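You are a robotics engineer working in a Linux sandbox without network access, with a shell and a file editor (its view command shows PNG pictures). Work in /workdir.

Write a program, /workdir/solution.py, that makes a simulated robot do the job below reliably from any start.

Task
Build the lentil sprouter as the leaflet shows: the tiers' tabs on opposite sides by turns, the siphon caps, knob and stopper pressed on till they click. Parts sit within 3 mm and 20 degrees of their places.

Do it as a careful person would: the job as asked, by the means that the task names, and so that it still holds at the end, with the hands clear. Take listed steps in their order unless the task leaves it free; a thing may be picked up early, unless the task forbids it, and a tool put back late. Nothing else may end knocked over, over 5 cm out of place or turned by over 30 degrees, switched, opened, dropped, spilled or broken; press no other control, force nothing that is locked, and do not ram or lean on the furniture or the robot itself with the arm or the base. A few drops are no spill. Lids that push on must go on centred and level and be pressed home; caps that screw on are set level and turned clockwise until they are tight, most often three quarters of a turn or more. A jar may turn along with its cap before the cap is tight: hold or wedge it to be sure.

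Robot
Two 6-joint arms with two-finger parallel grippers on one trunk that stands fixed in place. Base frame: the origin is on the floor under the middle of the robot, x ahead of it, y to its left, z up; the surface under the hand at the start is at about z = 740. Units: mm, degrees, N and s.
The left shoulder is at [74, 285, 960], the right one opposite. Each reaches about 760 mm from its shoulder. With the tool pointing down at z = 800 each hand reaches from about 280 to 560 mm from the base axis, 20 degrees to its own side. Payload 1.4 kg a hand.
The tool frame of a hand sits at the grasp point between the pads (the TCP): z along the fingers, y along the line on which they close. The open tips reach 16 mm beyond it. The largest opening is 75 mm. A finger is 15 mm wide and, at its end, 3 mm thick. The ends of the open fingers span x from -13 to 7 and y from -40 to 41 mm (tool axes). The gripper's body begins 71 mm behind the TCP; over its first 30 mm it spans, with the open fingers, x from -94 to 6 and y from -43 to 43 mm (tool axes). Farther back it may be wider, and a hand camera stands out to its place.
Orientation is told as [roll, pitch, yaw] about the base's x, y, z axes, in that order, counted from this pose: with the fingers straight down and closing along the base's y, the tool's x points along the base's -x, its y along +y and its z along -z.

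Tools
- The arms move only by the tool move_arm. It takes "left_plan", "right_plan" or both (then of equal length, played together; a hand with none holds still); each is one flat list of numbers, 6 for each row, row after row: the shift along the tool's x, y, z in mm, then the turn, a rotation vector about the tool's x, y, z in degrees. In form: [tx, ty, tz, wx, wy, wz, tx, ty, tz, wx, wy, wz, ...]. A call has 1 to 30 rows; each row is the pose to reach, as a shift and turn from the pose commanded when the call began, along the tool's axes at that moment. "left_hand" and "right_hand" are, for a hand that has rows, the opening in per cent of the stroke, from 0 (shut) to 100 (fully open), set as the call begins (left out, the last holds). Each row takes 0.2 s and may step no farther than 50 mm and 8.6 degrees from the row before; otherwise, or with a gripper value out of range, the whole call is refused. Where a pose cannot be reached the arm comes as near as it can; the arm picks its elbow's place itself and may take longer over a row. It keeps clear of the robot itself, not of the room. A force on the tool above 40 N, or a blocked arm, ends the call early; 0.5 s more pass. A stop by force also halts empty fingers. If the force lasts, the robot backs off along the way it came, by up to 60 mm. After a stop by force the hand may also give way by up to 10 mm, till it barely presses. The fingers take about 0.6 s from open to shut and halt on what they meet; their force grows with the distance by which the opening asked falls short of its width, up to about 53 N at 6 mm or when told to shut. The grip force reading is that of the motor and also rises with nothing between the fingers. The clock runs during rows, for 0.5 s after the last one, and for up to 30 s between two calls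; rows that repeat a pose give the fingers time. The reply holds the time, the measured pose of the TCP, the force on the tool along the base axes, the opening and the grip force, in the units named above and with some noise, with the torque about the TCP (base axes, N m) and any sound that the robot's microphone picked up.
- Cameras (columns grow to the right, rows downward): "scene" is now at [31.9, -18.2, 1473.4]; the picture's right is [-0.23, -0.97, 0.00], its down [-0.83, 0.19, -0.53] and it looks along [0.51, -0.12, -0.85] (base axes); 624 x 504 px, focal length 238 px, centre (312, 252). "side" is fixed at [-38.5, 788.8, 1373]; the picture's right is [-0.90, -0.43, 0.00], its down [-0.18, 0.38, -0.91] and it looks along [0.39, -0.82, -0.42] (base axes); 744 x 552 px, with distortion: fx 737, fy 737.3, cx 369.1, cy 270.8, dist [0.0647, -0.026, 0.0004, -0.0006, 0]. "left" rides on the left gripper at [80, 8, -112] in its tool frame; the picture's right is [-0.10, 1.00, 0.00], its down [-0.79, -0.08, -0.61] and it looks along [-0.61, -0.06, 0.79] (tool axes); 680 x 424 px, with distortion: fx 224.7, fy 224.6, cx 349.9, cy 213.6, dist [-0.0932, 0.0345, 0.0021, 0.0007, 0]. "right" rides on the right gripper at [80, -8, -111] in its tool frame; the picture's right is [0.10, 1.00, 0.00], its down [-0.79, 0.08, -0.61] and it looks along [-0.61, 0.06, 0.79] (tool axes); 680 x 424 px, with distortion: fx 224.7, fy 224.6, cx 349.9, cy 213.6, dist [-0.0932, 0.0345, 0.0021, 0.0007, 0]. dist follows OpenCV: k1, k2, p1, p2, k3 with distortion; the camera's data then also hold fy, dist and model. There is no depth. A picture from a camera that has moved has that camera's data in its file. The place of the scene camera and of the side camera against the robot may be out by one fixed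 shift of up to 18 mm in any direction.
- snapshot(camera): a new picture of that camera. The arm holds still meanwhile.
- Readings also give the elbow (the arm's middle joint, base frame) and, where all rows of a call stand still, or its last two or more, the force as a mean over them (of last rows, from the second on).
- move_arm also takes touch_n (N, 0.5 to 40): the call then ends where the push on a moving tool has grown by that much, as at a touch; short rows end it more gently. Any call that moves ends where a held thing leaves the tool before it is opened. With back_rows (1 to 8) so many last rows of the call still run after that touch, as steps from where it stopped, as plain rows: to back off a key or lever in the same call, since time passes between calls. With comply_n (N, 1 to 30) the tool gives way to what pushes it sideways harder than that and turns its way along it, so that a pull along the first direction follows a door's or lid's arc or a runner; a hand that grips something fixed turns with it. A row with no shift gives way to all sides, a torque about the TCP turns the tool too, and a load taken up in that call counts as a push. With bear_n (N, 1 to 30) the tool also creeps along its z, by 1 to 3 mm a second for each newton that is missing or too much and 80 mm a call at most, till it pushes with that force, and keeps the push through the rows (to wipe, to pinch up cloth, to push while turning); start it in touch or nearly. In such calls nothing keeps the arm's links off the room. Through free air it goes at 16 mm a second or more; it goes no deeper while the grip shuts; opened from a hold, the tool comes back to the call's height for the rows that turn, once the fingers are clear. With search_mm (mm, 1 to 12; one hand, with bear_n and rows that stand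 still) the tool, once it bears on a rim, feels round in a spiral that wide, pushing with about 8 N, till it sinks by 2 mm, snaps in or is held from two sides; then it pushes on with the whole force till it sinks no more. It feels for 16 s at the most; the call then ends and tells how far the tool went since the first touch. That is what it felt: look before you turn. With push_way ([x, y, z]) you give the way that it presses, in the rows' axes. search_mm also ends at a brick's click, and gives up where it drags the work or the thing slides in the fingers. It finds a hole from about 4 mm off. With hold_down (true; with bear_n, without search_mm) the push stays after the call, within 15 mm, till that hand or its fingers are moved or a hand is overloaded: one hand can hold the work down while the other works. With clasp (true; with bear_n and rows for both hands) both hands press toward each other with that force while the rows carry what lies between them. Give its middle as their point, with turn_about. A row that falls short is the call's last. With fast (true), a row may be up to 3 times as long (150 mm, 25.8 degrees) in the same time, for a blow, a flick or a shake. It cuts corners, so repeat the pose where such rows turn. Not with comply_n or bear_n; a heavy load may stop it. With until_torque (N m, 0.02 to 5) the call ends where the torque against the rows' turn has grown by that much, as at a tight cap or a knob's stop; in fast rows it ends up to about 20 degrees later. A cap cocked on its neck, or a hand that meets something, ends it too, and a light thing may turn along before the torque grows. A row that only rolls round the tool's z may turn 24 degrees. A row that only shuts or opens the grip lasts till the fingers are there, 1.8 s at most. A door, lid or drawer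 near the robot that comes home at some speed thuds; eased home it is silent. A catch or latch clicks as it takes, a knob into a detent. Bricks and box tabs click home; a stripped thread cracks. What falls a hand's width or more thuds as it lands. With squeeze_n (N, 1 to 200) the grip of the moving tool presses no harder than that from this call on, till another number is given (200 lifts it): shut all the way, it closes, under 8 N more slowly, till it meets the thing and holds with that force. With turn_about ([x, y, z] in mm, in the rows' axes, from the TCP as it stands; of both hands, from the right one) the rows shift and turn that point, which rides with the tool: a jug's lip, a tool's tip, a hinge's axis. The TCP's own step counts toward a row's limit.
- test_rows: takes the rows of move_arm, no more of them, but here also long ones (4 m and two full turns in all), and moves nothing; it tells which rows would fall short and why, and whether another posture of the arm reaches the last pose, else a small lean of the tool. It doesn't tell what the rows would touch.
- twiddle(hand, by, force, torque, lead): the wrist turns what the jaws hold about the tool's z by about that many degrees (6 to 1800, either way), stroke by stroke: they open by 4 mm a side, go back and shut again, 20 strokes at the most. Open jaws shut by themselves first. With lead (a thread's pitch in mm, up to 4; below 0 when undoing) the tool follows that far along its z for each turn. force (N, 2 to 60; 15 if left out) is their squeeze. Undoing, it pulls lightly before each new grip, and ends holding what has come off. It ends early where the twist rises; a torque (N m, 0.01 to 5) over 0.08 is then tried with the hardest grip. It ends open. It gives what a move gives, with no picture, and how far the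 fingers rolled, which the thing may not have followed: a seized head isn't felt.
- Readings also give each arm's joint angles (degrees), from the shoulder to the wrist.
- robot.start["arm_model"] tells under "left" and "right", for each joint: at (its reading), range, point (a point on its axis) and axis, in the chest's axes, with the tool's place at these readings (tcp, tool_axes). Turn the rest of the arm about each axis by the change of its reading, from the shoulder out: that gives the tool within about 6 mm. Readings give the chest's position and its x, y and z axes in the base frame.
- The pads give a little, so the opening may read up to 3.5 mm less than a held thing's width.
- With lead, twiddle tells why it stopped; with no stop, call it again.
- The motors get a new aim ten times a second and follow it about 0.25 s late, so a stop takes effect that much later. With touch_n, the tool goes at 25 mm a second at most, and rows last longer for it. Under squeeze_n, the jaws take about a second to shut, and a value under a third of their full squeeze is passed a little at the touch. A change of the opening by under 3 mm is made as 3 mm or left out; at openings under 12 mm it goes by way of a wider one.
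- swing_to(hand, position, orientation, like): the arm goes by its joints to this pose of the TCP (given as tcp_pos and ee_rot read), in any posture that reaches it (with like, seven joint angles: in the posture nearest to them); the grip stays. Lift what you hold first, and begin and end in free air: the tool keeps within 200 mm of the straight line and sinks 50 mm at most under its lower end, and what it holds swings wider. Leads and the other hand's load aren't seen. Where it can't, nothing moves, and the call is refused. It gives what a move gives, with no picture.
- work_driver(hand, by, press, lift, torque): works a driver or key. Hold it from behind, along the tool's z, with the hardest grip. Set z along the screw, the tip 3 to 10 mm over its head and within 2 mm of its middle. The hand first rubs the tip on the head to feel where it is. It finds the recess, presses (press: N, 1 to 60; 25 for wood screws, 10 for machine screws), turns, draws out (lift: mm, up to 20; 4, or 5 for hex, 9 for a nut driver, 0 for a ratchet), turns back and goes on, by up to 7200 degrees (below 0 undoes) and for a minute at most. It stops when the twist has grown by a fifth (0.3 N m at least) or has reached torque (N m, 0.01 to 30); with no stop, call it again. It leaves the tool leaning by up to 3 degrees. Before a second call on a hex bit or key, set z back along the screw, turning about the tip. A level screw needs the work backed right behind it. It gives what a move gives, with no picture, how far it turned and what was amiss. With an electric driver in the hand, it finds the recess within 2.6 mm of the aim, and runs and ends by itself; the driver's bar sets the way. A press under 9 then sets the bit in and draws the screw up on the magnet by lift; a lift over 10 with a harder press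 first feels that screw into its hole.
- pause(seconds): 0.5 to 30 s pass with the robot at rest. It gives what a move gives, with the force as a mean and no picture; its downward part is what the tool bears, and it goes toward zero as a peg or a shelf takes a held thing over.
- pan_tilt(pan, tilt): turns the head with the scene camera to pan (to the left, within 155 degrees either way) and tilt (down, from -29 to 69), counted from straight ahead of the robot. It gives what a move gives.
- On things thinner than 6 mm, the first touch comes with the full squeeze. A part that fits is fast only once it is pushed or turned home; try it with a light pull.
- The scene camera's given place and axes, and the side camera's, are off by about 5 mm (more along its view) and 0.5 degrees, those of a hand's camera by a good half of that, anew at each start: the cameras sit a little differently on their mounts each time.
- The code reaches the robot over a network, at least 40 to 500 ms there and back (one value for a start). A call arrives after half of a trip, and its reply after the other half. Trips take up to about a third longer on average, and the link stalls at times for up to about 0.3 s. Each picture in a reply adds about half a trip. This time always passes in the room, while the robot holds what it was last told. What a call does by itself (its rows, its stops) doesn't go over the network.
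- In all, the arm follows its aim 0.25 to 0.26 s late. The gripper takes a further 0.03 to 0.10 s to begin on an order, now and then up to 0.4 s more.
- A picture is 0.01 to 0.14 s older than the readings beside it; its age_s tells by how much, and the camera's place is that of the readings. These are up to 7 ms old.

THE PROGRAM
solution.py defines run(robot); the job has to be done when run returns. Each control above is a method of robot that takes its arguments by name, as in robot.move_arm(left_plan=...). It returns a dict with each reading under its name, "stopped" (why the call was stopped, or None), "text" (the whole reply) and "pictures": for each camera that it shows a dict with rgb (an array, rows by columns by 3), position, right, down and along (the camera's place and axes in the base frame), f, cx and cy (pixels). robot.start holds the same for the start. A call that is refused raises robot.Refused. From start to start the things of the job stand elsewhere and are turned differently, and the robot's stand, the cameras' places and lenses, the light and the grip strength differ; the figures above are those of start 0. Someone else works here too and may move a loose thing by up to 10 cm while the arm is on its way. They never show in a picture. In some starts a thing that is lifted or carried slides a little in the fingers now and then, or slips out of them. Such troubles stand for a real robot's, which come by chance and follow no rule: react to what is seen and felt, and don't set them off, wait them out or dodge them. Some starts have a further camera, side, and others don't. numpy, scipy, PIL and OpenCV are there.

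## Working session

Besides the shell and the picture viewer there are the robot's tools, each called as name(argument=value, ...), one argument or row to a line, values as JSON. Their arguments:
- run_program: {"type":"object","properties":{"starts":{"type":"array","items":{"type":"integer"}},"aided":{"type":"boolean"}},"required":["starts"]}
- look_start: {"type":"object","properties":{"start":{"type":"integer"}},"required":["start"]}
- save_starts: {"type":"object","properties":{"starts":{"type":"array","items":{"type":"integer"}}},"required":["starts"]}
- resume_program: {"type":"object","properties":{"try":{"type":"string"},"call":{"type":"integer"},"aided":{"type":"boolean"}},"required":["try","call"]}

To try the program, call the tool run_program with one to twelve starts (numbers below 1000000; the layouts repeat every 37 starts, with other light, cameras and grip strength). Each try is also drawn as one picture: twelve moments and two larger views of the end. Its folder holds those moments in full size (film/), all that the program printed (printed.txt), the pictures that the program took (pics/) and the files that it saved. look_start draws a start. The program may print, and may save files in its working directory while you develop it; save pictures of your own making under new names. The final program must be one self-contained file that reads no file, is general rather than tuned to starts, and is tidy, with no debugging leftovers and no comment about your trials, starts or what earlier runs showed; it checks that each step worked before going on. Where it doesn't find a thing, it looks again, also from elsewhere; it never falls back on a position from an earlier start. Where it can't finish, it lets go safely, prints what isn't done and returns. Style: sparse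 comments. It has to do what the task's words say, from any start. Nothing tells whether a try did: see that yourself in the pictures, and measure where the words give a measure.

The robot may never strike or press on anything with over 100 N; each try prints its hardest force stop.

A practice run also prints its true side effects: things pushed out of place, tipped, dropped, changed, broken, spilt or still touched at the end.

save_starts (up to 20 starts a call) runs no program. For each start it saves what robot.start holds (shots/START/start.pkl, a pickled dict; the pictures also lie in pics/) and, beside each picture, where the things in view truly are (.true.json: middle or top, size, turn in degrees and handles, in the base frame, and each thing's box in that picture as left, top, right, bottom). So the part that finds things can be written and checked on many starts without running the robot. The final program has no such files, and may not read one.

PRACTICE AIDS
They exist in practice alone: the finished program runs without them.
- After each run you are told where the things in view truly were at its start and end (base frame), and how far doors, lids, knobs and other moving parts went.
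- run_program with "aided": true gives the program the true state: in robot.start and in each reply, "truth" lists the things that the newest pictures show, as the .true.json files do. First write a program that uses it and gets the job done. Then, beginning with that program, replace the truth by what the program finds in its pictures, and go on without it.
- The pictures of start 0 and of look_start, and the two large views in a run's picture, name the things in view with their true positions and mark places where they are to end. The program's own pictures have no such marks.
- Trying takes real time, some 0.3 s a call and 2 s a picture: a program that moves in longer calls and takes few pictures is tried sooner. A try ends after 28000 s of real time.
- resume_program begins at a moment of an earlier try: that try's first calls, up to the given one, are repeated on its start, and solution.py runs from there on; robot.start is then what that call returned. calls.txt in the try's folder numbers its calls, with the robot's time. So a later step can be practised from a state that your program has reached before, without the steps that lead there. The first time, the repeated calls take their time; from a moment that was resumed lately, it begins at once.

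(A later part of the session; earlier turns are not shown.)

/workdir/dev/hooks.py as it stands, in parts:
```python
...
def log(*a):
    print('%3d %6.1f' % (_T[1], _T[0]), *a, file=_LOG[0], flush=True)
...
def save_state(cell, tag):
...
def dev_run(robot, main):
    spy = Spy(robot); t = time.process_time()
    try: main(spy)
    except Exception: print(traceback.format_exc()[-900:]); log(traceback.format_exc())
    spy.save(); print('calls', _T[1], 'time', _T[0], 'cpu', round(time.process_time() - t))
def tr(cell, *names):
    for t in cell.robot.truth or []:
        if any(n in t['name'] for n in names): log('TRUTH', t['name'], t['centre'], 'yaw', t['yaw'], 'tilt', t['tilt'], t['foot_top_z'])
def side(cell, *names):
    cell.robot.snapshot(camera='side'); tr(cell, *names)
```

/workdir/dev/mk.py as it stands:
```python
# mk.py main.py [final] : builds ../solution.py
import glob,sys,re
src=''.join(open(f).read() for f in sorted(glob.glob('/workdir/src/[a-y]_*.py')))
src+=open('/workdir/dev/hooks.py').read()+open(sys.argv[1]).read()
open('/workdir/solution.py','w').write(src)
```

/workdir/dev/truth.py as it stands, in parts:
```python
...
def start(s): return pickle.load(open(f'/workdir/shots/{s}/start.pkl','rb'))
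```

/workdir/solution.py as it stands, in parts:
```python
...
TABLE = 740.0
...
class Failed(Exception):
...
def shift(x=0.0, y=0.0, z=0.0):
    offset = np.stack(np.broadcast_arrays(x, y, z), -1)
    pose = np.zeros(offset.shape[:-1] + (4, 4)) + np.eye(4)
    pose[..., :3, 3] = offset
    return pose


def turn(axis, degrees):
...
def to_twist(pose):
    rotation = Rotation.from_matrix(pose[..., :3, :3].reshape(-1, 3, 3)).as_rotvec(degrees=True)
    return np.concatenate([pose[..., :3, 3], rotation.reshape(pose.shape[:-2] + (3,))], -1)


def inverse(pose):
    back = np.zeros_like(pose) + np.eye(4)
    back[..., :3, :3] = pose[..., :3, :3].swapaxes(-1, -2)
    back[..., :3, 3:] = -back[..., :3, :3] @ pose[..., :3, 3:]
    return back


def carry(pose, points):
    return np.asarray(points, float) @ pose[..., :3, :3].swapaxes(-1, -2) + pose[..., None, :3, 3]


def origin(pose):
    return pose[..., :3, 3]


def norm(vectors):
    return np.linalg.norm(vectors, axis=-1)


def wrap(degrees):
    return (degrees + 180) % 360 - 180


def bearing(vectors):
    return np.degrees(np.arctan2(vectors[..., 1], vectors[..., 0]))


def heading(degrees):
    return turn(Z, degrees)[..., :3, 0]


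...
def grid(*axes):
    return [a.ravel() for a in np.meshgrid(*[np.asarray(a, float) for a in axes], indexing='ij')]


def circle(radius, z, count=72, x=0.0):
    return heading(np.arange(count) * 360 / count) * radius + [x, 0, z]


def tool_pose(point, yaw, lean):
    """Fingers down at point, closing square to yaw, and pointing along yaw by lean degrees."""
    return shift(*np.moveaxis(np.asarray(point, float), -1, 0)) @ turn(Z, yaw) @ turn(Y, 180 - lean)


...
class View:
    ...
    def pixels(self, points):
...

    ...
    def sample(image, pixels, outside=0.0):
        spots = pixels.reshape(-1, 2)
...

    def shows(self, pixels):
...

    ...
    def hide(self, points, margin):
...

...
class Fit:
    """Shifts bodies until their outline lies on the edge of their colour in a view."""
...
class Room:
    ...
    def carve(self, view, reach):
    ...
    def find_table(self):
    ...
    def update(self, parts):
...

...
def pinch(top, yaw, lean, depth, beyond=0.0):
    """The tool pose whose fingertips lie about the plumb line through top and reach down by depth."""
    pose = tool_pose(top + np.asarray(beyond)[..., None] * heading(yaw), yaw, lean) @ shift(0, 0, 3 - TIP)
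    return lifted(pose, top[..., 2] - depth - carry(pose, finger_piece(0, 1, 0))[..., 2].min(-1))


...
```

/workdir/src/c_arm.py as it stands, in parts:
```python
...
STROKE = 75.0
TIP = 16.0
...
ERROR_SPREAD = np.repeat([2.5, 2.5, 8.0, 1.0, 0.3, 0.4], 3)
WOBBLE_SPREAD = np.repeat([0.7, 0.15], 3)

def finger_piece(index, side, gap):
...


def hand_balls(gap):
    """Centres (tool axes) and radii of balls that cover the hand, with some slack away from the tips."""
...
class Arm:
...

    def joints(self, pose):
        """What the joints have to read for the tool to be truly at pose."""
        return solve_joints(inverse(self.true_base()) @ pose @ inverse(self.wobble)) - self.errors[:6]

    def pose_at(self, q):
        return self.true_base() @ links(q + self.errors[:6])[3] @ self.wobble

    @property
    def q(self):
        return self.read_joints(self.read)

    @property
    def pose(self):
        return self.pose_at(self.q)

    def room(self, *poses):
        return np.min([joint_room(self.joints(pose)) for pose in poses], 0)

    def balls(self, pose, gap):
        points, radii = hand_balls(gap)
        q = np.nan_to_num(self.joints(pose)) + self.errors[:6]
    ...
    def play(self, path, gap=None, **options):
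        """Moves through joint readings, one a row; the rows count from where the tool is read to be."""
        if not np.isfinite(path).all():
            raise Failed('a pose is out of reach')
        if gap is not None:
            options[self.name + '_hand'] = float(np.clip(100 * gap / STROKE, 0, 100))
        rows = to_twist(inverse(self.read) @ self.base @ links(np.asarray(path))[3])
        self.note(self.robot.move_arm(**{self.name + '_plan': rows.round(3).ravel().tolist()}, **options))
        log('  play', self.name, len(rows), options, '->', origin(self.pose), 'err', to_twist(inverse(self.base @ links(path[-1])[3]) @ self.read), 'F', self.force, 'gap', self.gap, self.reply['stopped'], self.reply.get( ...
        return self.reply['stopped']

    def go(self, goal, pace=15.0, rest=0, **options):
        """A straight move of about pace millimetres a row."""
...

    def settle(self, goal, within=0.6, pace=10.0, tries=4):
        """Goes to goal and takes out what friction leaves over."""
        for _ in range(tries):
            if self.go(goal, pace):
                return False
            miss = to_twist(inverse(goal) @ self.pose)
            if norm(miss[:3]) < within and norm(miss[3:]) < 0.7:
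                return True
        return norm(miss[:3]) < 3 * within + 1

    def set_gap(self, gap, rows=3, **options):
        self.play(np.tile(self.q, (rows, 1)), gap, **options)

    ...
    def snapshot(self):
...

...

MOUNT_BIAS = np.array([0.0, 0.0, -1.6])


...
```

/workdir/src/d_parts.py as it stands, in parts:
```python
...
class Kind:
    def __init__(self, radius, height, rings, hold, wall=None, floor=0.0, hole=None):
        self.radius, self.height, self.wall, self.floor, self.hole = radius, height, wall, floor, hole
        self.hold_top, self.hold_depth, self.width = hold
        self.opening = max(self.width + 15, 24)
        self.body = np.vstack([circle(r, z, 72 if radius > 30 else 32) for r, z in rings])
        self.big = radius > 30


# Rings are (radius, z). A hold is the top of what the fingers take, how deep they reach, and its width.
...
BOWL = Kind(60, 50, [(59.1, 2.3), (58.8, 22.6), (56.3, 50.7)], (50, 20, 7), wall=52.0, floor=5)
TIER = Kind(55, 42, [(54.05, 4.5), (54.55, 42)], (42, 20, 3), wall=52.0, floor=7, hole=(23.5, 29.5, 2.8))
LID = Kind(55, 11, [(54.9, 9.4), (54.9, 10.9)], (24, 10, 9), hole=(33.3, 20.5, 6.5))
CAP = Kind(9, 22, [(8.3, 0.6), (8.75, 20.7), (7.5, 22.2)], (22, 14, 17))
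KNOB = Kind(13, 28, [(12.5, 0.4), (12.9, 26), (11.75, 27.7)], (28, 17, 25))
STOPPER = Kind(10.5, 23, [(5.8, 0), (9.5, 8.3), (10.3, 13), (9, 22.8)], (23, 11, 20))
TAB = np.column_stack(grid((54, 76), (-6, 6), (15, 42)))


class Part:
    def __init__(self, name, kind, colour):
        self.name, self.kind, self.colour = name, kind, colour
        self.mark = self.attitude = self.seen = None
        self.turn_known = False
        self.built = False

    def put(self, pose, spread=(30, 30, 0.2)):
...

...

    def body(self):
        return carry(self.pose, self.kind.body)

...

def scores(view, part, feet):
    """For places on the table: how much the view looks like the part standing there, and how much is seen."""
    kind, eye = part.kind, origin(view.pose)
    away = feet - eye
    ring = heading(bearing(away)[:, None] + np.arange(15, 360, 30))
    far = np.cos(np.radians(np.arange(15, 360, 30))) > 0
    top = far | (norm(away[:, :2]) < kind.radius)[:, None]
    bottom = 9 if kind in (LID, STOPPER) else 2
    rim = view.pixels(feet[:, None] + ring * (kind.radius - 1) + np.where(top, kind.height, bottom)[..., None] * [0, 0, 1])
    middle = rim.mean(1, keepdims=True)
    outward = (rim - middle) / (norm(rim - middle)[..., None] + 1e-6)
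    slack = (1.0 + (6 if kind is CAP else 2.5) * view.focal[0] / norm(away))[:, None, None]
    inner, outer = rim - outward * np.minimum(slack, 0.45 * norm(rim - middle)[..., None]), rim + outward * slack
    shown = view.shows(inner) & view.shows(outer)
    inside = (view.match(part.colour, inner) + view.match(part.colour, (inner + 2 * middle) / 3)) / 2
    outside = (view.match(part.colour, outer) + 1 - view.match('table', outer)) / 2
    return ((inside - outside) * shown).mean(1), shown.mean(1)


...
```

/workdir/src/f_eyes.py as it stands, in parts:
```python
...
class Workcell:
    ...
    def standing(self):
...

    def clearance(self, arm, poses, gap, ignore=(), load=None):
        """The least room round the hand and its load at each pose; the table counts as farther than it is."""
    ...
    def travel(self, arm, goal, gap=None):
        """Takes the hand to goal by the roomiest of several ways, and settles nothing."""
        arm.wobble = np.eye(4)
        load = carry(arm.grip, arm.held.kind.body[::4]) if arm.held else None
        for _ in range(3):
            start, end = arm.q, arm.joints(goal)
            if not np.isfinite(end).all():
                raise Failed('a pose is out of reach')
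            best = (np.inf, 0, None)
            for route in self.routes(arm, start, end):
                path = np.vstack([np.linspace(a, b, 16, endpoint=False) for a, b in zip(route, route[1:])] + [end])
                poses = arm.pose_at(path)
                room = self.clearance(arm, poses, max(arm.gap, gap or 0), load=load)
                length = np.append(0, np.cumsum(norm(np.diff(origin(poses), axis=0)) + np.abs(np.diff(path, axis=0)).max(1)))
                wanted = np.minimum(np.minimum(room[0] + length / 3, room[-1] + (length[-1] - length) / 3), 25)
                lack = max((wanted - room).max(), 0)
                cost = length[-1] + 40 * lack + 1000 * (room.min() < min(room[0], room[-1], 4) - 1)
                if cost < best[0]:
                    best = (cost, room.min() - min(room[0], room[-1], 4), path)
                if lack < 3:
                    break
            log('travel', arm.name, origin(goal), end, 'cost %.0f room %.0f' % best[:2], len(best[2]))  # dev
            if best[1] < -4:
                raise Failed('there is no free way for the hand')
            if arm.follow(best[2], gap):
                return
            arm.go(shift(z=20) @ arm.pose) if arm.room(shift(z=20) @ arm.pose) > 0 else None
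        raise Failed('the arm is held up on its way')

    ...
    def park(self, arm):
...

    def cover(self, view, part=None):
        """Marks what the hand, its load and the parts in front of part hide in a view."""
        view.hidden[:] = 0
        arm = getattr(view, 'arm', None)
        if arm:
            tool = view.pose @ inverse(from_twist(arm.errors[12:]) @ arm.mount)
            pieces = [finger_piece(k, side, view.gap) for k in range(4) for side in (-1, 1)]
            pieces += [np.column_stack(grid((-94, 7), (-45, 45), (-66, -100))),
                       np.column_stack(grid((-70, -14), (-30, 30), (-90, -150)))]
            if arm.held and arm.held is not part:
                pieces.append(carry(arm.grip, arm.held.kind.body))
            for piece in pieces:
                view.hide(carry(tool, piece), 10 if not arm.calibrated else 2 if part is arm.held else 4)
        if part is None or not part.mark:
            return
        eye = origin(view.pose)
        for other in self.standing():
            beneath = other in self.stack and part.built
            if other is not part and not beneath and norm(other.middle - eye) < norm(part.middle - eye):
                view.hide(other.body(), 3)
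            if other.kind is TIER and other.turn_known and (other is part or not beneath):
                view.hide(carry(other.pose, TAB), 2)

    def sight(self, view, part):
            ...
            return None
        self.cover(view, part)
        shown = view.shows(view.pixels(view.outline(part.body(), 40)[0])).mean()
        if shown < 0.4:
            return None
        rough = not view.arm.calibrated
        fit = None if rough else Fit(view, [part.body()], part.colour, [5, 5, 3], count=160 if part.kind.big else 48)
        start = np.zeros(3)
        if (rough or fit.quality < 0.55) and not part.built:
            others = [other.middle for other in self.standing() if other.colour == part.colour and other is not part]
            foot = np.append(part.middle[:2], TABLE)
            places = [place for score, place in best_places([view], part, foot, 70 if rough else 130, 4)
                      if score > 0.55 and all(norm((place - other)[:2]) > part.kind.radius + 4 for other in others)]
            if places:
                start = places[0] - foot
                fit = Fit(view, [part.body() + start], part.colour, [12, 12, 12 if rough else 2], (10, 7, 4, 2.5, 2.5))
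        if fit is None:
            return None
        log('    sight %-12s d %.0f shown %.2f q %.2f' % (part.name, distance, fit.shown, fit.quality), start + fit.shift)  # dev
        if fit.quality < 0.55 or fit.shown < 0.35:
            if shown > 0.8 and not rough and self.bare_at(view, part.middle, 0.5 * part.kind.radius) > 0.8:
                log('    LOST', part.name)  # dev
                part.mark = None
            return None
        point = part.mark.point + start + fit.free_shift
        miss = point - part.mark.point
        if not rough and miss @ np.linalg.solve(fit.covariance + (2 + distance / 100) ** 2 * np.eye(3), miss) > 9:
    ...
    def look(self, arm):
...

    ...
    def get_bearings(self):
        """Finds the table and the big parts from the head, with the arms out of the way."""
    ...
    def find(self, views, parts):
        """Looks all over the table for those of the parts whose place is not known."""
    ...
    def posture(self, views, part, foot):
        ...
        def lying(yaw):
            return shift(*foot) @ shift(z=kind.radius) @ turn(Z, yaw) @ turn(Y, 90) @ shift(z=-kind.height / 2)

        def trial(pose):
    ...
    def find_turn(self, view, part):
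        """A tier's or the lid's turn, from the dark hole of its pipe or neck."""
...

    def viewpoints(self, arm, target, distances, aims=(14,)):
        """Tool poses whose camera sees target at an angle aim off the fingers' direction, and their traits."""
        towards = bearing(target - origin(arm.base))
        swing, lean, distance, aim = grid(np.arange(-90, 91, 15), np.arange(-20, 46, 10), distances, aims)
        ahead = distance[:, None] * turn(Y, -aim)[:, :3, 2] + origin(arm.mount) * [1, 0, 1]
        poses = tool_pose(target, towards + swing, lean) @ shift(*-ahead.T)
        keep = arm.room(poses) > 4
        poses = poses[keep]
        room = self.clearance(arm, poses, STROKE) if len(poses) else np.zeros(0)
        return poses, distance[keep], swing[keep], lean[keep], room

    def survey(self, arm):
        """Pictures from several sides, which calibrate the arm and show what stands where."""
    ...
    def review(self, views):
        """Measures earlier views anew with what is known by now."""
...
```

View /workdir/dev/a.png

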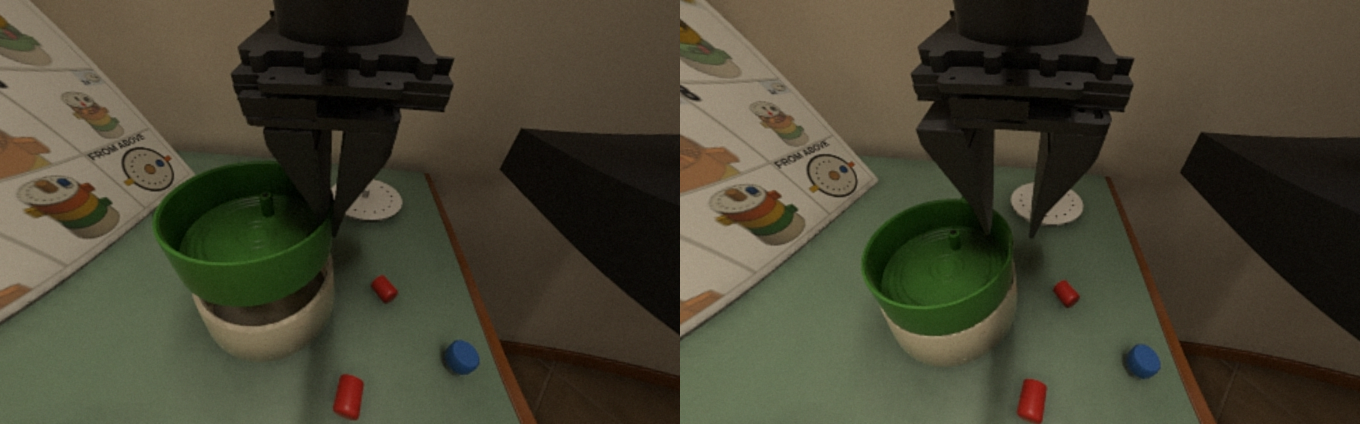

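```bash
cd /workdir
python - <<'E'
p='src/d_parts.py'; s=open(p).read()
s=s.replace("hole=(23.5, 29.5, 2.8)","hole=(24.0, 29.5, 2.8)")
s=s.replace('''        self.big = radius > 30
''','''        self.big = radius > 30
        self.hull = np.vstack([circle(radius, z, 24 if self.big else 6) for z in (0, height)])
''')
s=s.replace('''TAB = np.column_stack(grid((54, 76), (-6, 6), (15, 42)))
''','''TAB = np.column_stack(grid((54, 76), (-6, 6), (15, 42)))
TIER.hull = np.vstack([TIER.hull, TAB])
''')
s=s.replace('''        self.turn_known = False
        self.built = False
''','''        self.turn_known = self.built = False
''')
s=s.replace('''    def body(self):
''','''    @property
    def on_table(self):
        return self.body()[:, 2].min() < TABLE + 20

    def body(self):
''')
s=s.replace('''def scores(view''','''def resting(kind, spot, yaw, tilt):
    """The pose of a part that touches the table, with its middle over spot and its top tilted toward yaw."""
    height = kind.height / 2 * np.abs(np.cos(np.radians(tilt))) + kind.radius * np.sin(np.radians(tilt))
    return (shift(spot[..., 0], spot[..., 1], TABLE + height) @ turn(Z, yaw) @ turn(Y, tilt)
            @ shift(z=-kind.height / 2))


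def scores(view''')
open(p,'w').write(s)

p='src/f_eyes.py'; s=open(p).read()
s=s.replace("load = carry(arm.grip, arm.held.kind.body[::4]) if arm.held else None","load = carry(arm.grip, arm.held.kind.hull) if arm.held else None")
s=s.replace('''            return shift(*foot) @ shift(z=kind.radius) @ turn(Z, yaw) @ turn(Y, 90) @ shift(z=-kind.height / 2)
''','''            return resting(kind, foot, yaw, 90)
''')
s=s.replace("if (rough or fit.quality < 0.55) and not part.built:","if (rough or fit.quality < 0.55) and part.on_table:")
s=s.replace("beneath = other in self.stack and part.built","beneath = other.built and not part.on_table")
s=s.replace('''        room = self.clearance(arm, poses, STROKE) if len(poses) else np.zeros(0)
''','''        load = carry(arm.grip, arm.held.kind.hull) if arm.held else None
        room = self.clearance(arm, poses, STROKE, load=load) if len(poses) else np.zeros(0)
''')
s=s.replace('''    def viewpoints(self''','''    def open_end(self, view, part):
        """Evidence that the foot of a lying part (above 0) or its top (below 0) is the hollow end."""
        kind, eye = part.kind, origin(view.pose)
        self.cover(view, part)
        facing = part.attitude[:3, 2] @ (eye - part.middle) / norm(eye - part.middle)
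        face = view.pixels(carry(part.pose, circle(2.0, kind.height * (facing > 0), 8)))
        flank = view.pixels(part.middle + circle(3.0, kind.radius - 1, 8))
        width = abs(facing) * 2 * kind.radius * view.focal[0] / norm(eye - part.middle)
        if width < 6 or not view.shows(np.vstack([face, flank])).all():
            return 0.0
        ratio = np.median(view.sample(view.rgb, face).max(-1)) / np.median(view.sample(view.rgb, flank).max(-1))
        log('    end', part.middle, 'facing %.2f width %.1f ratio %.2f' % (facing, width, ratio))  # dev
        return np.sign(facing) * np.clip(np.log(ratio / 0.22) / 0.4, -1, 1) * min(width / 10, 1)

    def viewpoints(self''')
open(p,'w').write(s)

p='src/c_arm.py'; s=open(p).read()
s=s.replace('''WOBBLE_SPREAD = ''','''# Newton millimetres for each degree by which a joint trails its command.
STIFFNESS = np.array([8000, 8000, 7000, 200, 200, 200])
WOBBLE_SPREAD = ''')
s=s.replace('''  # dev
        return self.reply['stopped']
''','''  # dev
        if self.held and gap is None and self.gap < self.held.kind.width / 2:
            lost, self.held = self.held, None
            raise Failed(f'the {lost.name} slipped out of the fingers')
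        return self.reply['stopped']
''')
a=s.index('    def settle'); b=s.index('    def set_gap')
s=s[:a]+'''    def lower(self, goal, touch=5.0, pace=4.0):
        """Goes down to goal; False if something is in the way. Friction can feel like a touch, so it tries again."""
        for _ in range(6):
            height = self.pose[2, 3]
            if not self.go(goal, pace, touch_n=touch):
                return True
            if height - self.pose[2, 3] < 1.0:
                break
        return False

    def push(self, most, travel):
        """Pushes straight down, harder step by step, until something snaps; ends without force."""
        line, lead, snapped = self.pose, np.zeros(6), False
        for force in np.arange(5, 2 * most, 2.5):
            q = self.joints(shift(z=self.pose[2, 3] - line[2, 3] - 0.5) @ line)
            heights = self.pose_at(q + 0.01 * np.eye(6))[:, 2, 3] - self.pose_at(q)[2, 3]
            aim = q - force * np.degrees(heights / 0.01) / STIFFNESS * FEED - lead
            self.play([aim])
            lead += aim - self.q
            snapped = 'heard' in self.reply and 'snap' in str(self.reply['heard'])
            log('    push', force, 'lead', lead, 'off', origin(self.pose - line), 'F', self.force)  # dev
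            if snapped or self.force[2] > most or line[2, 3] - self.pose[2, 3] > travel:
                break
        self.play(np.linspace(self.q, self.q - lead, 5)[1:])
        return snapped

'''+s[b:]
s=s.replace("MOUNT_BIAS = np.array([0.0, 0.0, -1.6])","MOUNT_BIAS = np.array([0.0, 0.0, -1.6])\nFEED = 1.0")
open(p,'w').write(s)
E
cat > src/g_hands.py <<'E'


# ---------------------------------------------------------------- handling

RISE = 40.0
TURNS = np.arange(-180, 180, 10.0)


def lifted(pose, height):
    return shift(z=height) @ pose


def pinch(top, yaw, lean, depth):
    """The tool pose whose fingertips lie about the plumb line through top and reach down by depth."""
    pose = tool_pose(top, yaw, lean) @ shift(0, 0, 3 - TIP)
    return lifted(pose, top[..., 2] - depth - carry(pose, finger_piece(0, 1, 0))[..., 2].min(-1))


def holds(part):
    """The ways to take a part as it stands or lies, as tool poses in its own axes."""
    kind = part.kind
    if part.upright:
        yaw, lean, side = grid(TURNS, np.arange(-5, 56, 5), (-1, 1) if kind.wall else (0,))
        top = np.array([0, 0, kind.hold_top])
        if kind.wall:
            # The flat pads have to lie evenly on the curved wall.
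            back = kind.hold_depth / 2 * (np.tan(np.radians(42 - lean)) - np.tan(np.radians(lean)))
            top = top + (side * (kind.wall + 1.7))[:, None] * heading(yaw + 90) - back[:, None] * heading(yaw)
        return pinch(top, yaw, lean, kind.hold_depth)
    axis = part.attitude[:3, 2]
    yaw, lean = grid(bearing(axis) + np.array([0, 180]), np.arange(-30, 49, 6))
    return inverse(part.pose) @ pinch(part.middle + 1.5 * axis, yaw, lean, kind.radius - 1.5)


class Handler(Workcell):
    def use(self, arm):
        if self.active is not arm:
            self.park(self.active)
            self.active = arm
        if not arm.calibrated:
            self.survey(arm)

    def inspect(self, arm, part):
        """Close looks until it is known how the part lies and is turned."""
        tried, hollow = [], 0.0
        for _ in range(4):
            poses, distance, swing, lean, room = self.viewpoints(arm, part.middle, (200, 230, 260, 300, 350), (8, 16))
            if not len(poses):
                break
            merit = np.minimum(room, 25) * 6 - distance / 2 - np.abs(swing) / 5
            if part.upright:
                merit -= np.maximum(lean, 10)
            else:
                facing = (origin(poses @ arm.mount) - part.middle) @ part.attitude[:3, 2] / distance
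                merit += 150 * np.minimum(np.abs(facing), 0.7)
            for earlier in tried:
                merit += np.minimum(np.abs(swing - earlier), 45) * 2
            tried.append(swing[np.argmax(merit)])
            self.travel(arm, poses[np.argmax(merit)])
            view = self.look(arm)
            if not part.mark:
                return False
            if part.seen is not view:
                continue
            if not part.upright:
                hollow += self.open_end(view, part)
                if hollow < -0.6:
                    part.put(resting(part.kind, part.middle, bearing(-part.attitude[:3, 2]), 90), (2, 2, 0.2))
                if abs(hollow) > 0.6:
                    return True
            elif not part.kind.hole or self.find_turn(view, part) is not None:
                return True
        return False

    def locate(self, part):
        self.use(self.main)
        for _ in range(3):
            if part.mark and self.inspect(self.main, part):
                return
            part.mark = None
            self.find(self.survey(self.main), [other for other in self.parts if not other.built])
        raise Failed(f'the {part.name} is not to be found')

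    def rate(self, arm, poses, part):
        """How easily the hand takes or leaves a part at each tool pose; minus infinity where it can't."""
        keys = np.round(poses.reshape(-1, 16) @ np.sin(np.arange(16.0)), 3)
        _, first, spread = np.unique(keys, return_index=True, return_inverse=True)
        unique = poses.reshape(-1, 4, 4)[first]
        merit = np.full(len(unique), -np.inf)
        reach = arm.room(unique, lifted(unique, RISE))
        for batch in np.array_split(np.flatnonzero(reach > 0), 1 + len(unique) // 1000):
            if len(batch):
                room = np.min([self.clearance(arm, lifted(unique[batch], height), gap, [part]) for height, gap in
                               ((0, part.kind.width), (0, part.kind.opening), (RISE / 2, part.kind.opening))], 0)
                merit[batch] = np.where(room > 1.5, 60 * np.log(np.clip(room, 1, 14)), -np.inf)
                merit[batch] += 20 * np.log(np.minimum(reach[batch], 15) + 2)
        return merit[spread].reshape(poses.shape[:-2])

    def choose(self, arm, part, targets, costs):
        """The best hold by which the part can be taken and left at one of the targets, and its merit."""
        ways = holds(part)
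        picks = part.pose @ ways
        own = part.distance(carry(picks, hand_balls(part.kind.opening)[0])) - hand_balls(part.kind.opening)[1]
        merit = self.rate(arm, picks, part) + np.where(own.min(-1) > 2, 8 * np.minimum(own.min(-1), 5), -np.inf)
        ways, merit = ways[np.isfinite(merit)], merit[np.isfinite(merit)]
        if not len(ways):
            return -np.inf, None
        lean = -np.degrees(np.arcsin(ways[:, 2, 0]))
        merit -= part.upright * np.abs(lean - 12) * (0.4 if part.kind.big else 1.0)
        total = merit + self.rate(arm, targets[:, None] @ ways, part) - costs[:, None]
        target, way = np.unravel_index(np.argmax(total), total.shape)
        log('choose', arm.name, part.name, len(ways), 'merit %.0f of %.0f, cost %.0f' % (merit[way], total.max(), costs[target]), 'lean %.0f' % -np.degrees(np.arcsin((part.pose @ ways[way])[2, 0])), arm.joints(part.pose @ ways[way]), arm.joints(targets[target] @ ways[way]))  # dev
        return total.max(), ways[way]

    def take(self, arm, part, hold):
        kind, planned = part.kind, part.pose
        self.travel(arm, lifted(planned @ hold, RISE), kind.opening)
        for height in (kind.hold_depth + 5, 0):
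            self.look(arm)
            if not part.mark or norm(origin(part.pose - planned)) > 8:
                raise Failed(f'the {part.name} has been moved')
            goal = shift(*origin(part.pose - planned)) @ lifted(planned @ hold, height)
            arm.lower(goal, pace=6)
            if norm(origin(arm.pose - goal)) > 1.5:
                arm.lower(goal)
            if arm.pose[2, 3] > goal[2, 3] + 4:
                raise Failed(f'something is in the way of the {part.name}')
        self.look(arm)
        pose = part.pose if part.mark else planned
        arm.set_gap(0, 4)
        if not kind.width / 2 < arm.gap < kind.width + 3:
            raise Failed(f'the fingers missed the {part.name}')
        arm.held, arm.grip = part, inverse(arm.pose) @ pose
        arm.grip[1, 3] = inverse(hold)[1, 3]
        part.mark, part.built = None, False
        log('grip', part.name, to_twist(hold @ arm.grip))  # dev
        arm.go(lifted(arm.pose, RISE), 10)

    def aim(self, arm, targets, costs):
        """The best of the targets for the part in the hand."""
        merit = self.rate(arm, targets @ inverse(arm.grip), arm.held) - costs
        if not np.isfinite(merit.max()):
            raise Failed(f'there is no way to put the {arm.held.name} down')
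        return targets[np.argmax(merit)]

    def measure_load(self, arm, view):
        """Where a big part truly hangs in the fingers."""
        part = arm.held
        self.cover(view, part)
        pose = arm.pose @ arm.grip
        if part.kind is TIER:
            view.hide(carry(pose, TAB), 3)
        fit = Fit(view, [carry(pose, part.kind.body)], part.colour, (3, 3, 3), (10, 7, 4, 2.5, 2.5), 160)
        log('  held', part.name, 'shown %.2f q %.2f' % (fit.shown, fit.quality), fit.shift, 'sd', np.sqrt(np.diag(fit.covariance)))  # dev
        if fit.quality > 0.5:
            arm.grip = inverse(arm.pose) @ shift(*fit.shift) @ pose

    def let_go(self, arm):
        part, pose = arm.held, arm.pose @ arm.grip
        arm.set_gap(part.kind.opening, 4)
        arm.held = None
        arm.go(lifted(arm.pose, RISE), 8)
        return pose

    def sites(self, part, count=8):
        """Free places on the table that the main arm reaches with ease."""
        spots = self.room.cells[::3, ::3].reshape(-1, 3) + [0, 0, 6]
        reach = norm((spots - origin(self.main.base))[:, :2])
        spots = spots[(reach > 220) & (reach < 560) & self.room.on_table(spots, part.kind.radius + 30)]
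        free = np.min([self.room.distance(spots)] + [other.distance(spots) for other in self.standing()
                                                      if other is not part], 0) - part.kind.radius
        merit = np.minimum(free, 90) - np.abs(norm((spots - origin(self.main.base))[:, :2]) - 350) / 3
        merit[free < 15] = -np.inf
        sites = []
        while len(sites) < count and np.isfinite(merit.max()):
            sites.append((*spots[np.argmax(merit)], merit.max()))
            merit[norm(spots - spots[np.argmax(merit)]) < 45] = -np.inf
        if not sites:
            raise Failed('there is no free place on the table')
        return np.array(sites)

    def table_targets(self, part, upright):
        """Poses on the table, with their costs; a lying part is to be stood up, or else laid to suit that."""
        sites = self.sites(part)
        index, yaw, tilt = grid(range(len(sites)), TURNS, (0,) if upright else (12, 18, 24, 90))
        sites = sites[index.astype(int)]
        costs = -sites[:, 3] / 2 + np.where(tilt < 90, 2 * tilt, 300)
        outward = bearing(sites[:, :3] - origin(self.main.base))
        costs += (tilt == 90) * np.abs(wrap(yaw + 180 - outward)) * 2
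        return resting(part.kind, sites, yaw, tilt), costs

    def set_down(self, arm, target):
        part = arm.held
        self.travel(arm, lifted(target @ inverse(arm.grip), RISE))
        self.look(arm)
        arm.go(lifted(target @ inverse(arm.grip), 8))
        arm.lower(lifted(target @ inverse(arm.grip), -6), 4, 2)
        log('set down', origin(arm.pose @ arm.grip - target)); side(self, part.name)  # dev
        pose = self.let_go(arm)
        middle, axis = origin(pose @ shift(z=part.kind.height / 2)), pose[:3, 2]
        if axis[2] > 0.8:
            part.put(shift(*pose[:2, 3], TABLE) @ turn(Z, bearing(pose[:3, 0])))
        else:
            part.put(resting(part.kind, middle, bearing(axis), 90))
        side(self, part.name)  # dev

    def rearrange(self, part):
        """Stands a part up, or moves it to where the main arm can work with it."""
        targets, costs = self.table_targets(part, part.upright)
        for arm in sorted(self.arms, key=lambda arm: arm is not self.main):
            merit, hold = self.choose(arm, part, targets, costs)
            if np.isfinite(merit):
                self.use(arm)
                self.take(arm, part, hold)
                return self.set_down(arm, self.aim(arm, targets, costs))
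        raise Failed(f'neither hand can take the {part.name}')

    def fetch(self, part, targets, costs):
        """Takes a part into the main hand so that it can be left at one of the targets."""
        for _ in range(4):
            self.locate(part)
            merit, hold = self.choose(self.main, part, targets, costs) if part.upright else (-np.inf, None)
            if np.isfinite(merit):
                return self.take(self.main, part, hold)
            self.rearrange(part)
        raise Failed(f'the {part.name} cannot be brought to its place')
E
cat > src/h_build.py <<'E'


# ---------------------------------------------------------------- the job

# How high a part's foot lies over the foot of the one beneath.
STEP = {(BOWL, TIER): 44.0, (TIER, TIER): 36.0, (TIER, LID): 34.0}
# Push fits: where the foot of the part enters (x, z on what takes it), and how far it then sinks.
FITS = {CAP: (24.0, 29.5, 19.5), KNOB: (0.0, 24.0, 13.0), STOPPER: (33.3, 20.5, 9.0)}


class Builder(Handler):
    def take_stock(self):
        self.get_bearings()
        self.main = self.active = min(self.arms, key=lambda arm: norm(self.bowl.middle - origin(arm.base)))
        views = self.survey(self.main)
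        self.find(views, self.parts)
        self.review(views)
        self.room.heights[:] = np.inf
        for view in views:
            self.room.carve(view, 800)
        self.room.find_table()
        self.room.update(self.parts)
        self.bowl.built = True
        for part in self.parts[1:5]:
            for view in views if part.mark else ():
                self.find_turn(view, part)

    def seat(self, part, yaw):
        beneath = self.stack[-1]
        return shift(*beneath.mark.point) @ shift(z=STEP[beneath.kind, part.kind]) @ turn(Z, yaw)

    def stack_on(self, part, yaw):
        arm, beneath = self.main, self.stack[-1]
        costs = np.where(TURNS == 0, 0, 100 + np.abs(TURNS))
        self.fetch(part, self.seat(part, yaw + TURNS), costs)
        turned = bearing(self.aim(arm, self.seat(part, yaw + TURNS), costs)[:3, 0])
        self.travel(arm, lifted(self.seat(part, turned) @ inverse(arm.grip), RISE - 8))
        view = self.look(arm)
        self.measure_load(arm, view)
        side(self, part.name, beneath.name); save_state(self, 'over_' + part.name.split()[0])  # dev
        seat = self.seat(part, turned)
        for height in (20, 14, 10):
            arm.go(lifted(seat @ inverse(arm.grip), height), 6)
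        log('nest from', origin(arm.pose @ arm.grip - seat)); side(self, part.name, beneath.name)  # dev
        arm.lower(lifted(seat @ inverse(arm.grip), -4), 4, 2)
        log('nest at', origin(arm.pose @ arm.grip - seat)); side(self, part.name, beneath.name)  # dev
        self.let_go(arm)
        part.put(seat, (5, 5, 0.5))
        if not self.inspect(arm, part):
            raise Failed(f'the {part.name} is not on the stack')
        log('nested', origin(part.pose - seat), part.yaw, yaw); side(self, part.name, beneath.name)  # dev
        if abs(wrap(part.yaw - yaw)) > 7:
            return False
        part.built = True
        self.stack.append(part)
        return True

    def find_way_in(self, arm, entry, level):
        """Pokes about entry, always where the opening is likeliest to be, until the held part sinks in."""
        offsets = np.column_stack(grid(np.arange(-7, 7.1, 0.5), np.arange(-7, 7.1, 0.5), [0]))
        chance = np.exp(-norm(offsets) / 1.2)
        covers = norm(offsets[:, None] - offsets) < 1.5
        for _ in range(14):
            goal = shift(*(entry + offsets[np.argmax(covers @ chance)])) @ level @ inverse(arm.grip)
            for height in (7, 4.5, 2.5):
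                arm.go(lifted(goal, height), 6)
            arm.lower(lifted(goal, -FITS[arm.held.kind][2]), 4, 2)
            reached = origin(arm.pose @ arm.grip) - entry
            log('poke', offsets[np.argmax(covers @ chance)], reached); side(self, arm.held.name, self.stack[-1].name)  # dev
            if reached[2] < -3.5:
                return True
            chance *= 1 - 0.85 * (norm((offsets - reached)[:, :2]) < 1.5)
            arm.go(lifted(arm.pose, 9 - reached[2]))
        return False

    def press_on(self, part):
        arm, base = self.main, self.stack[-1]
        x, z, sink = FITS[part.kind]

        def seats():
            return shift(*origin(base.pose @ shift(x, 0, z - sink))) @ turn(Z, TURNS)

        self.fetch(part, seats(), 0 * TURNS)
        seat = self.aim(arm, seats(), 0 * TURNS)
        level, tool = turn(Z, bearing(seat[:3, 0])), seat @ inverse(arm.grip)
        self.travel(arm, lifted(shift(*-10 * heading(bearing(tool[:3, 0]))) @ tool, RISE))
        view = self.look(arm)
        entry = self.find_turn(view, base) if x else None
        if entry is None:
            entry = origin(base.pose @ shift(x, 0, z))
        log('entry', entry, origin(base.pose @ shift(x, 0, z)))  # dev
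        self.entry, self.level = entry, level; save_state(self, 'over_' + part.name.split()[-1])  # dev
        if not self.find_way_in(arm, entry, level):
            raise Failed(f'the {part.name} does not go in')
        snapped = arm.push(25, sink)
        log('pushed', snapped, origin(arm.pose @ arm.grip) - entry)  # dev
        self.let_go(arm)
        base.put(base.pose, (5, 5, 0.5))
        part.put(base.pose @ shift(x, 0, z - sink))
        part.built = True
        side(self, part.name, base.name)  # dev
        return snapped

    def build(self):
        self.take_stock()
        save_state(self, 'stock')  # dev
        self.inspect(self.main, self.bowl)
        self.rest()

    def rest(self):
        yaw = self.room.depth - 90
        for tier in self.tiers:
            while not tier.built and not self.stack_on(tier, yaw):
                pass
            yaw = tier.yaw + 180
            loose = [cap for cap in self.caps if not cap.built]
            if len(loose) > 2 - self.tiers.index(tier):
                self.press_on(min(loose, key=lambda cap: (not cap.mark, cap.mark and not cap.upright)))
            save_state(self, 'done_' + tier.colour)  # dev
        while not self.lid.built and not self.stack_on(self.lid, self.tiers[2].yaw):
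            pass
        for part in self.knob, self.stopper:
            if not part.built:
                self.press_on(part)
        self.park(self.main)
E
cat > dev/x7.py <<'E'
def main(robot):
    Builder(robot).build()
def run(robot): dev_run(robot, main)
E
python - <<'E'
p='/workdir/dev/hooks.py'; s=open(p).read()
s=s.replace('''def side(cell, *names):
    cell.robot.snapshot(camera='side'); tr(cell, *names)''','''def side(cell, *names):
    if cell.robot.truth is None: return
    cell.robot.snapshot(camera='side' if 'side' in cell.robot.start['pictures'] else 'scene'); tr(cell, *names)''')
s=s.replace("if any(n in t['name'] for n in names): log('TRUTH', t['name'], t['centre'], 'yaw', t['yaw'], 'tilt', t['tilt'], t['foot_top_z'])",
"if any(all(w in t['name'] for w in n.split()) for n in names) and not ('lid' in names and 'knob' in t['name'] and 'knob' not in names): log('TRUTH', t['name'], np.array(t['centre']) - ('tier' in t['name']) * 10 * heading(t['yaw']), 'yaw', t['yaw'], 'tilt', t['tilt'], t['foot_top_z'])")
open(p,'w').write(s)
E
cd dev; python mk.py x7.py; python -c "import ast;ast.parse(open('../solution.py').read())"; ls ../shots/0/pics ../shots/2/pics ../shots/5/pics| grep -c side; for s in $(seq 0 36); do ls ../shots/$s/pics | grep -q side && echo -n "$s "; done
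```

```text
9
0 1 2 3 4 5 6 7 8 9 10 11 12 13 14 15 16 17 18 19 20 21 22 23 24 25 26 27 28 29 30 31 32 33 34 35 36 
```

run_program(
  starts=[2],
  aided=true,
)

```text
start 2: the program ran to its end; ended at 91 s after 50 calls; force stops 0; side effects: none; picture: runs/016_start2/film.png
truly, at the start (base frame, mm): sprouter catch bowl middle [649.0, -189.0, 765.0], turned -89.0 degrees; green sprouting tier middle [682.0, -360.0, 761.0], turned -9.0 degrees; yellow sprouting tier middle [497.0, 58.0, 761.0], turned 58.0 degrees; orange sprouting tier middle [675.0, -11.0, 761.0], turned 6.0 degrees; sprouter lid middle [507.0, -381.0, 752.0], turned -69.0 degrees; siphon cap middle [463.0, -172.0, 749.0], turned -164.0 degrees; siphon cap middle [582.0, -272.0, 751.0], turned -109.0 degrees; siphon cap middle [453.0, -244.0, 749.0], turned -149.0 degrees; wooden lid knob middle [400.0, -151.0, 754.0], turned -168.0 degrees; filler stopper middle [428.0, -279.0, 752.0], turned 11.0 degrees; vent cap middle [449.0, 188.0, 748.0], turned -89.0 degrees; wing nut middle [452.0, 328.0, 750.0], turned -59.0 degrees; stuffer crosshead middle [543.0, 250.0, 751.0], turned -85.0 degrees
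truly, at the end (base frame, mm): sprouter catch bowl middle [649.0, -189.0, 765.0], turned -89.0 degrees; green sprouting tier middle [654.0, -198.0, 807.0], turned -84.0 degrees; yellow sprouting tier middle [497.0, 58.0, 761.0], turned 58.0 degrees; orange sprouting tier middle [675.0, -11.0, 761.0], turned 6.0 degrees; sprouter lid middle [507.0, -381.0, 752.0], turned -69.0 degrees; siphon cap middle [463.0, -172.0, 749.0], turned -164.0 degrees; siphon cap middle [582.0, -272.0, 751.0], turned -109.0 degrees; siphon cap middle [453.0, -244.0, 749.0], turned -149.0 degrees; wooden lid knob middle [400.0, -151.0, 754.0], turned -168.0 degrees; filler stopper middle [428.0, -279.0, 752.0], turned 11.0 degrees; leaflet middle [898.0, -185.0, 873.0], turned -89.0 degrees; hand wheel middle [639.0, 186.0, 752.0], turned -89.0 degrees; wing nut middle [451.0, 413.0, 750.0], turned -119.0 degrees; wing nut middle [452.0, 328.0, 750.0], turned -59.0 degrees; vent cap middle [449.0, 188.0, 748.0], turned -89.0 degrees; stuffing nozzle middle [480.0, 514.0, 751.0], turned -89.0 degrees
Traceback (most recent call last):
  File "solution.py", line 1481, in dev_run
    try: main(spy)
         ~~~~^^^^^
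  File "solution.py", line 1491, in main
    Builder(robot).build()
    ~~~~~~~~~~~~~~~~~~~~^^
  File "solution.py", line 1421, in build
    self.rest()
    ~~~~~~~~~^^
  File "solution.py", line 1426, in rest
    while not tier.built and not self.stack_on(tier, yaw):
                                 ~~~~~~~~~~~~~^^^^^^^^^^^
  File "solution.py", line 1363, in stack_on
    raise Failed(f'the {part.name} is not on the stack')
<run_path>.Failed: the green tier is not on the stack

calls 50 time 91.0 cpu 12
```

```bash
cd /workdir; cat > dev/lg.sh <<'E'
#!/bin/bash
# lg.sh RUN [from] [to] : compact log
f=$(ls -d /workdir/runs/$1*/out.txt | head -1)
grep -v -e '  sight' -e ' miss \[' -e 'travel ' -e '  play' -e '  find' -e '    turn' -e posture "$f" | awk -v a=${2:-0} -v b=${3:-99999} '$1+0>=a && $1+0<=b || $1 !~ /^[0-9]+$/' | cut -c1-${4:-190}
E
chmod +x dev/lg.sh; dev/lg.sh 016; tail -32 runs/016_start2/out.txt | head -16 | cut -c1-150; ls runs/016_start2/pics | grep png | tail -8
```

```text
  0    0.0 table 1.0 390.61781389025845 [-497.58  515.09]
  3    6.5 table 1.0 390.88448849073654 [-497.97  694.59]
 15   27.2 mount right [[-2.4   2.81 -4.94]
 [-2.6   2.88 -4.26]
 [-2.39  2.84 -4.84]
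 [-2.43  2.86 -4.86]
 [-2.46  2.83 -4.8 ]
 [-2.42  2.85 -4.72]]
 15   27.2 table 2.0 380.89265180737675 [-514.18  598.07]
 21   46.0 choose right green tier 95 merit 242 of 457, cost 0 lean 45 [-12.04  66.43  52.16  42.71  47.23 -61.44] [ 19.65  63.78  50.05  26.16 115.62  34.05]
 29   59.2 grip green tier [-0.22 -0.6  -0.52 -0.08  0.38 -0.47]
 32   65.5   held green tier shown 0.80 q 0.42 [ 4.77  0.96 -0.87] sd [0.46 0.52 0.31]
 33   65.5 TRUTH sprouter catch bowl [ 649. -189.  765.] yaw -89.0 tilt 0 [740.0, 790.0]
 33   65.5 TRUTH green sprouting tier [ 652.95 -191.05  833.  ] yaw -84.0 tilt 1 [810.0, 855.0]
 36   69.2 nest from [ 1.28 -0.75 11.83]
 37   69.2 TRUTH sprouter catch bowl [ 649. -189.  765.] yaw -89.0 tilt 0 [740.0, 790.0]
 37   69.2 TRUTH green sprouting tier [ 653.95 -190.05  816.  ] yaw -84.0 tilt 0 [795.0, 838.0]
 39   73.0 nest at [ 3.91 -0.12  5.74]
 40   73.0 TRUTH sprouter catch bowl [ 649. -189.  765.] yaw -89.0 tilt 0 [740.0, 790.0]
 40   73.0 TRUTH green sprouting tier [ 656.95 -189.05  811.  ] yaw -84.0 tilt 1 [789.0, 832.0]
 50   91.0 Traceback (most recent call last):
  File "solution.py", line 1481, in dev_run
    try: main(spy)
         ~~~~^^^^^
  File "solution.py", line 1491, in main
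    Builder(robot).build()
    ~~~~~~~~~~~~~~~~~~~~^^
  File "solution.py", line 1421, in build
    self.rest()
    ~~~~~~~~~^^
  File "solution.py", line 1426, in rest
    while not tier.built and not self.stack_on(tier, yaw):
                                 ~~~~~~~~~~~~~^^^^^^^^^^^
  File "solution.py", line 1363, in stack_on
    raise Failed(f'the {part.name} is not on the stack')
<run_path>.Failed: the green tier is not on the stack

 46   82.5     sight green tier   d 199 shown 0.91 q 0.55 [-1.11  2.71  6.22]
 46   82.5     sight siphon cap   d 251 shown 0.85 q 0.88 [ 0.65 -1.08 -1.53]
 46   82.5   look right 1 wobble [-0.04  0.09 -0.07 -0.   -0.01 -0.01] miss [-0.93 -1.53  1.66]
 46   82.5 travel right [ 635.97 -193.33  905.22] [  3.49  61.04  33.41  56.26  59.13 -39.92] cost 129 room 53 17
 47   87.8   play right 21 {} -> [ 635.92 -193.98  905.27] err [ 0.34 -0.3  -0.39  0.78  0.26  0.63] F [ 1.5 -0.3  0.7] gap 24.4 None None []
 48   87.8     sight green tier   d 198 shown 0.88 q 0.24 [ 2.44 -2.11  5.16]
 48   87.8     sight yellow tier  d 413 shown 0.89 q 1.00 [ 2.73 -3.13  1.89]
 48   87.8     sight orange tier  d 363 shown 0.59 q 0.94 [ 1.31 -1.33  1.36]
 48   87.8   look right 2 wobble [ 0.48 -0.26  0.    0.08  0.12  0.06] miss [-1.63  0.52 -1.55 -0.44  0.54 -1.39]
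 48   87.8 travel right [ 626.1  -183.86  887.79] [10.27 56.23 44.51 47.28 89.34  4.34] cost 67 room 49 17
 49   91.0   play right 11 {} -> [ 624.23 -183.73  884.37] err [ 3.48  0.2   1.91 -0.74  0.28 -0.78] F [-2.  -0.3 -0.4] gap 24.4 None None []
 50   91.0     sight bowl         d 226 shown 0.53 q 0.99 [-0.49  0.97  1.61]
 50   91.0     sight green tier   d 197 shown 0.82 q 0.45 [0.11 0.59 4.  ]
 50   91.0     sight orange tier  d 320 shown 1.00 q 0.96 [-0.65  0.93  0.46]
 50   91.0   look right 2 wobble [-0.48 -0.32  0.02  0.03 -0.12  0.03] miss [-0.01  1.08 -0.96 -0.18  0.   -0.27]
 50   91.0 Traceback (most recent call last):
041_right.png
042_side.png
046_side.png
050_side.png
055_right.png
058_right.png
061_right.png
063_right.png
```

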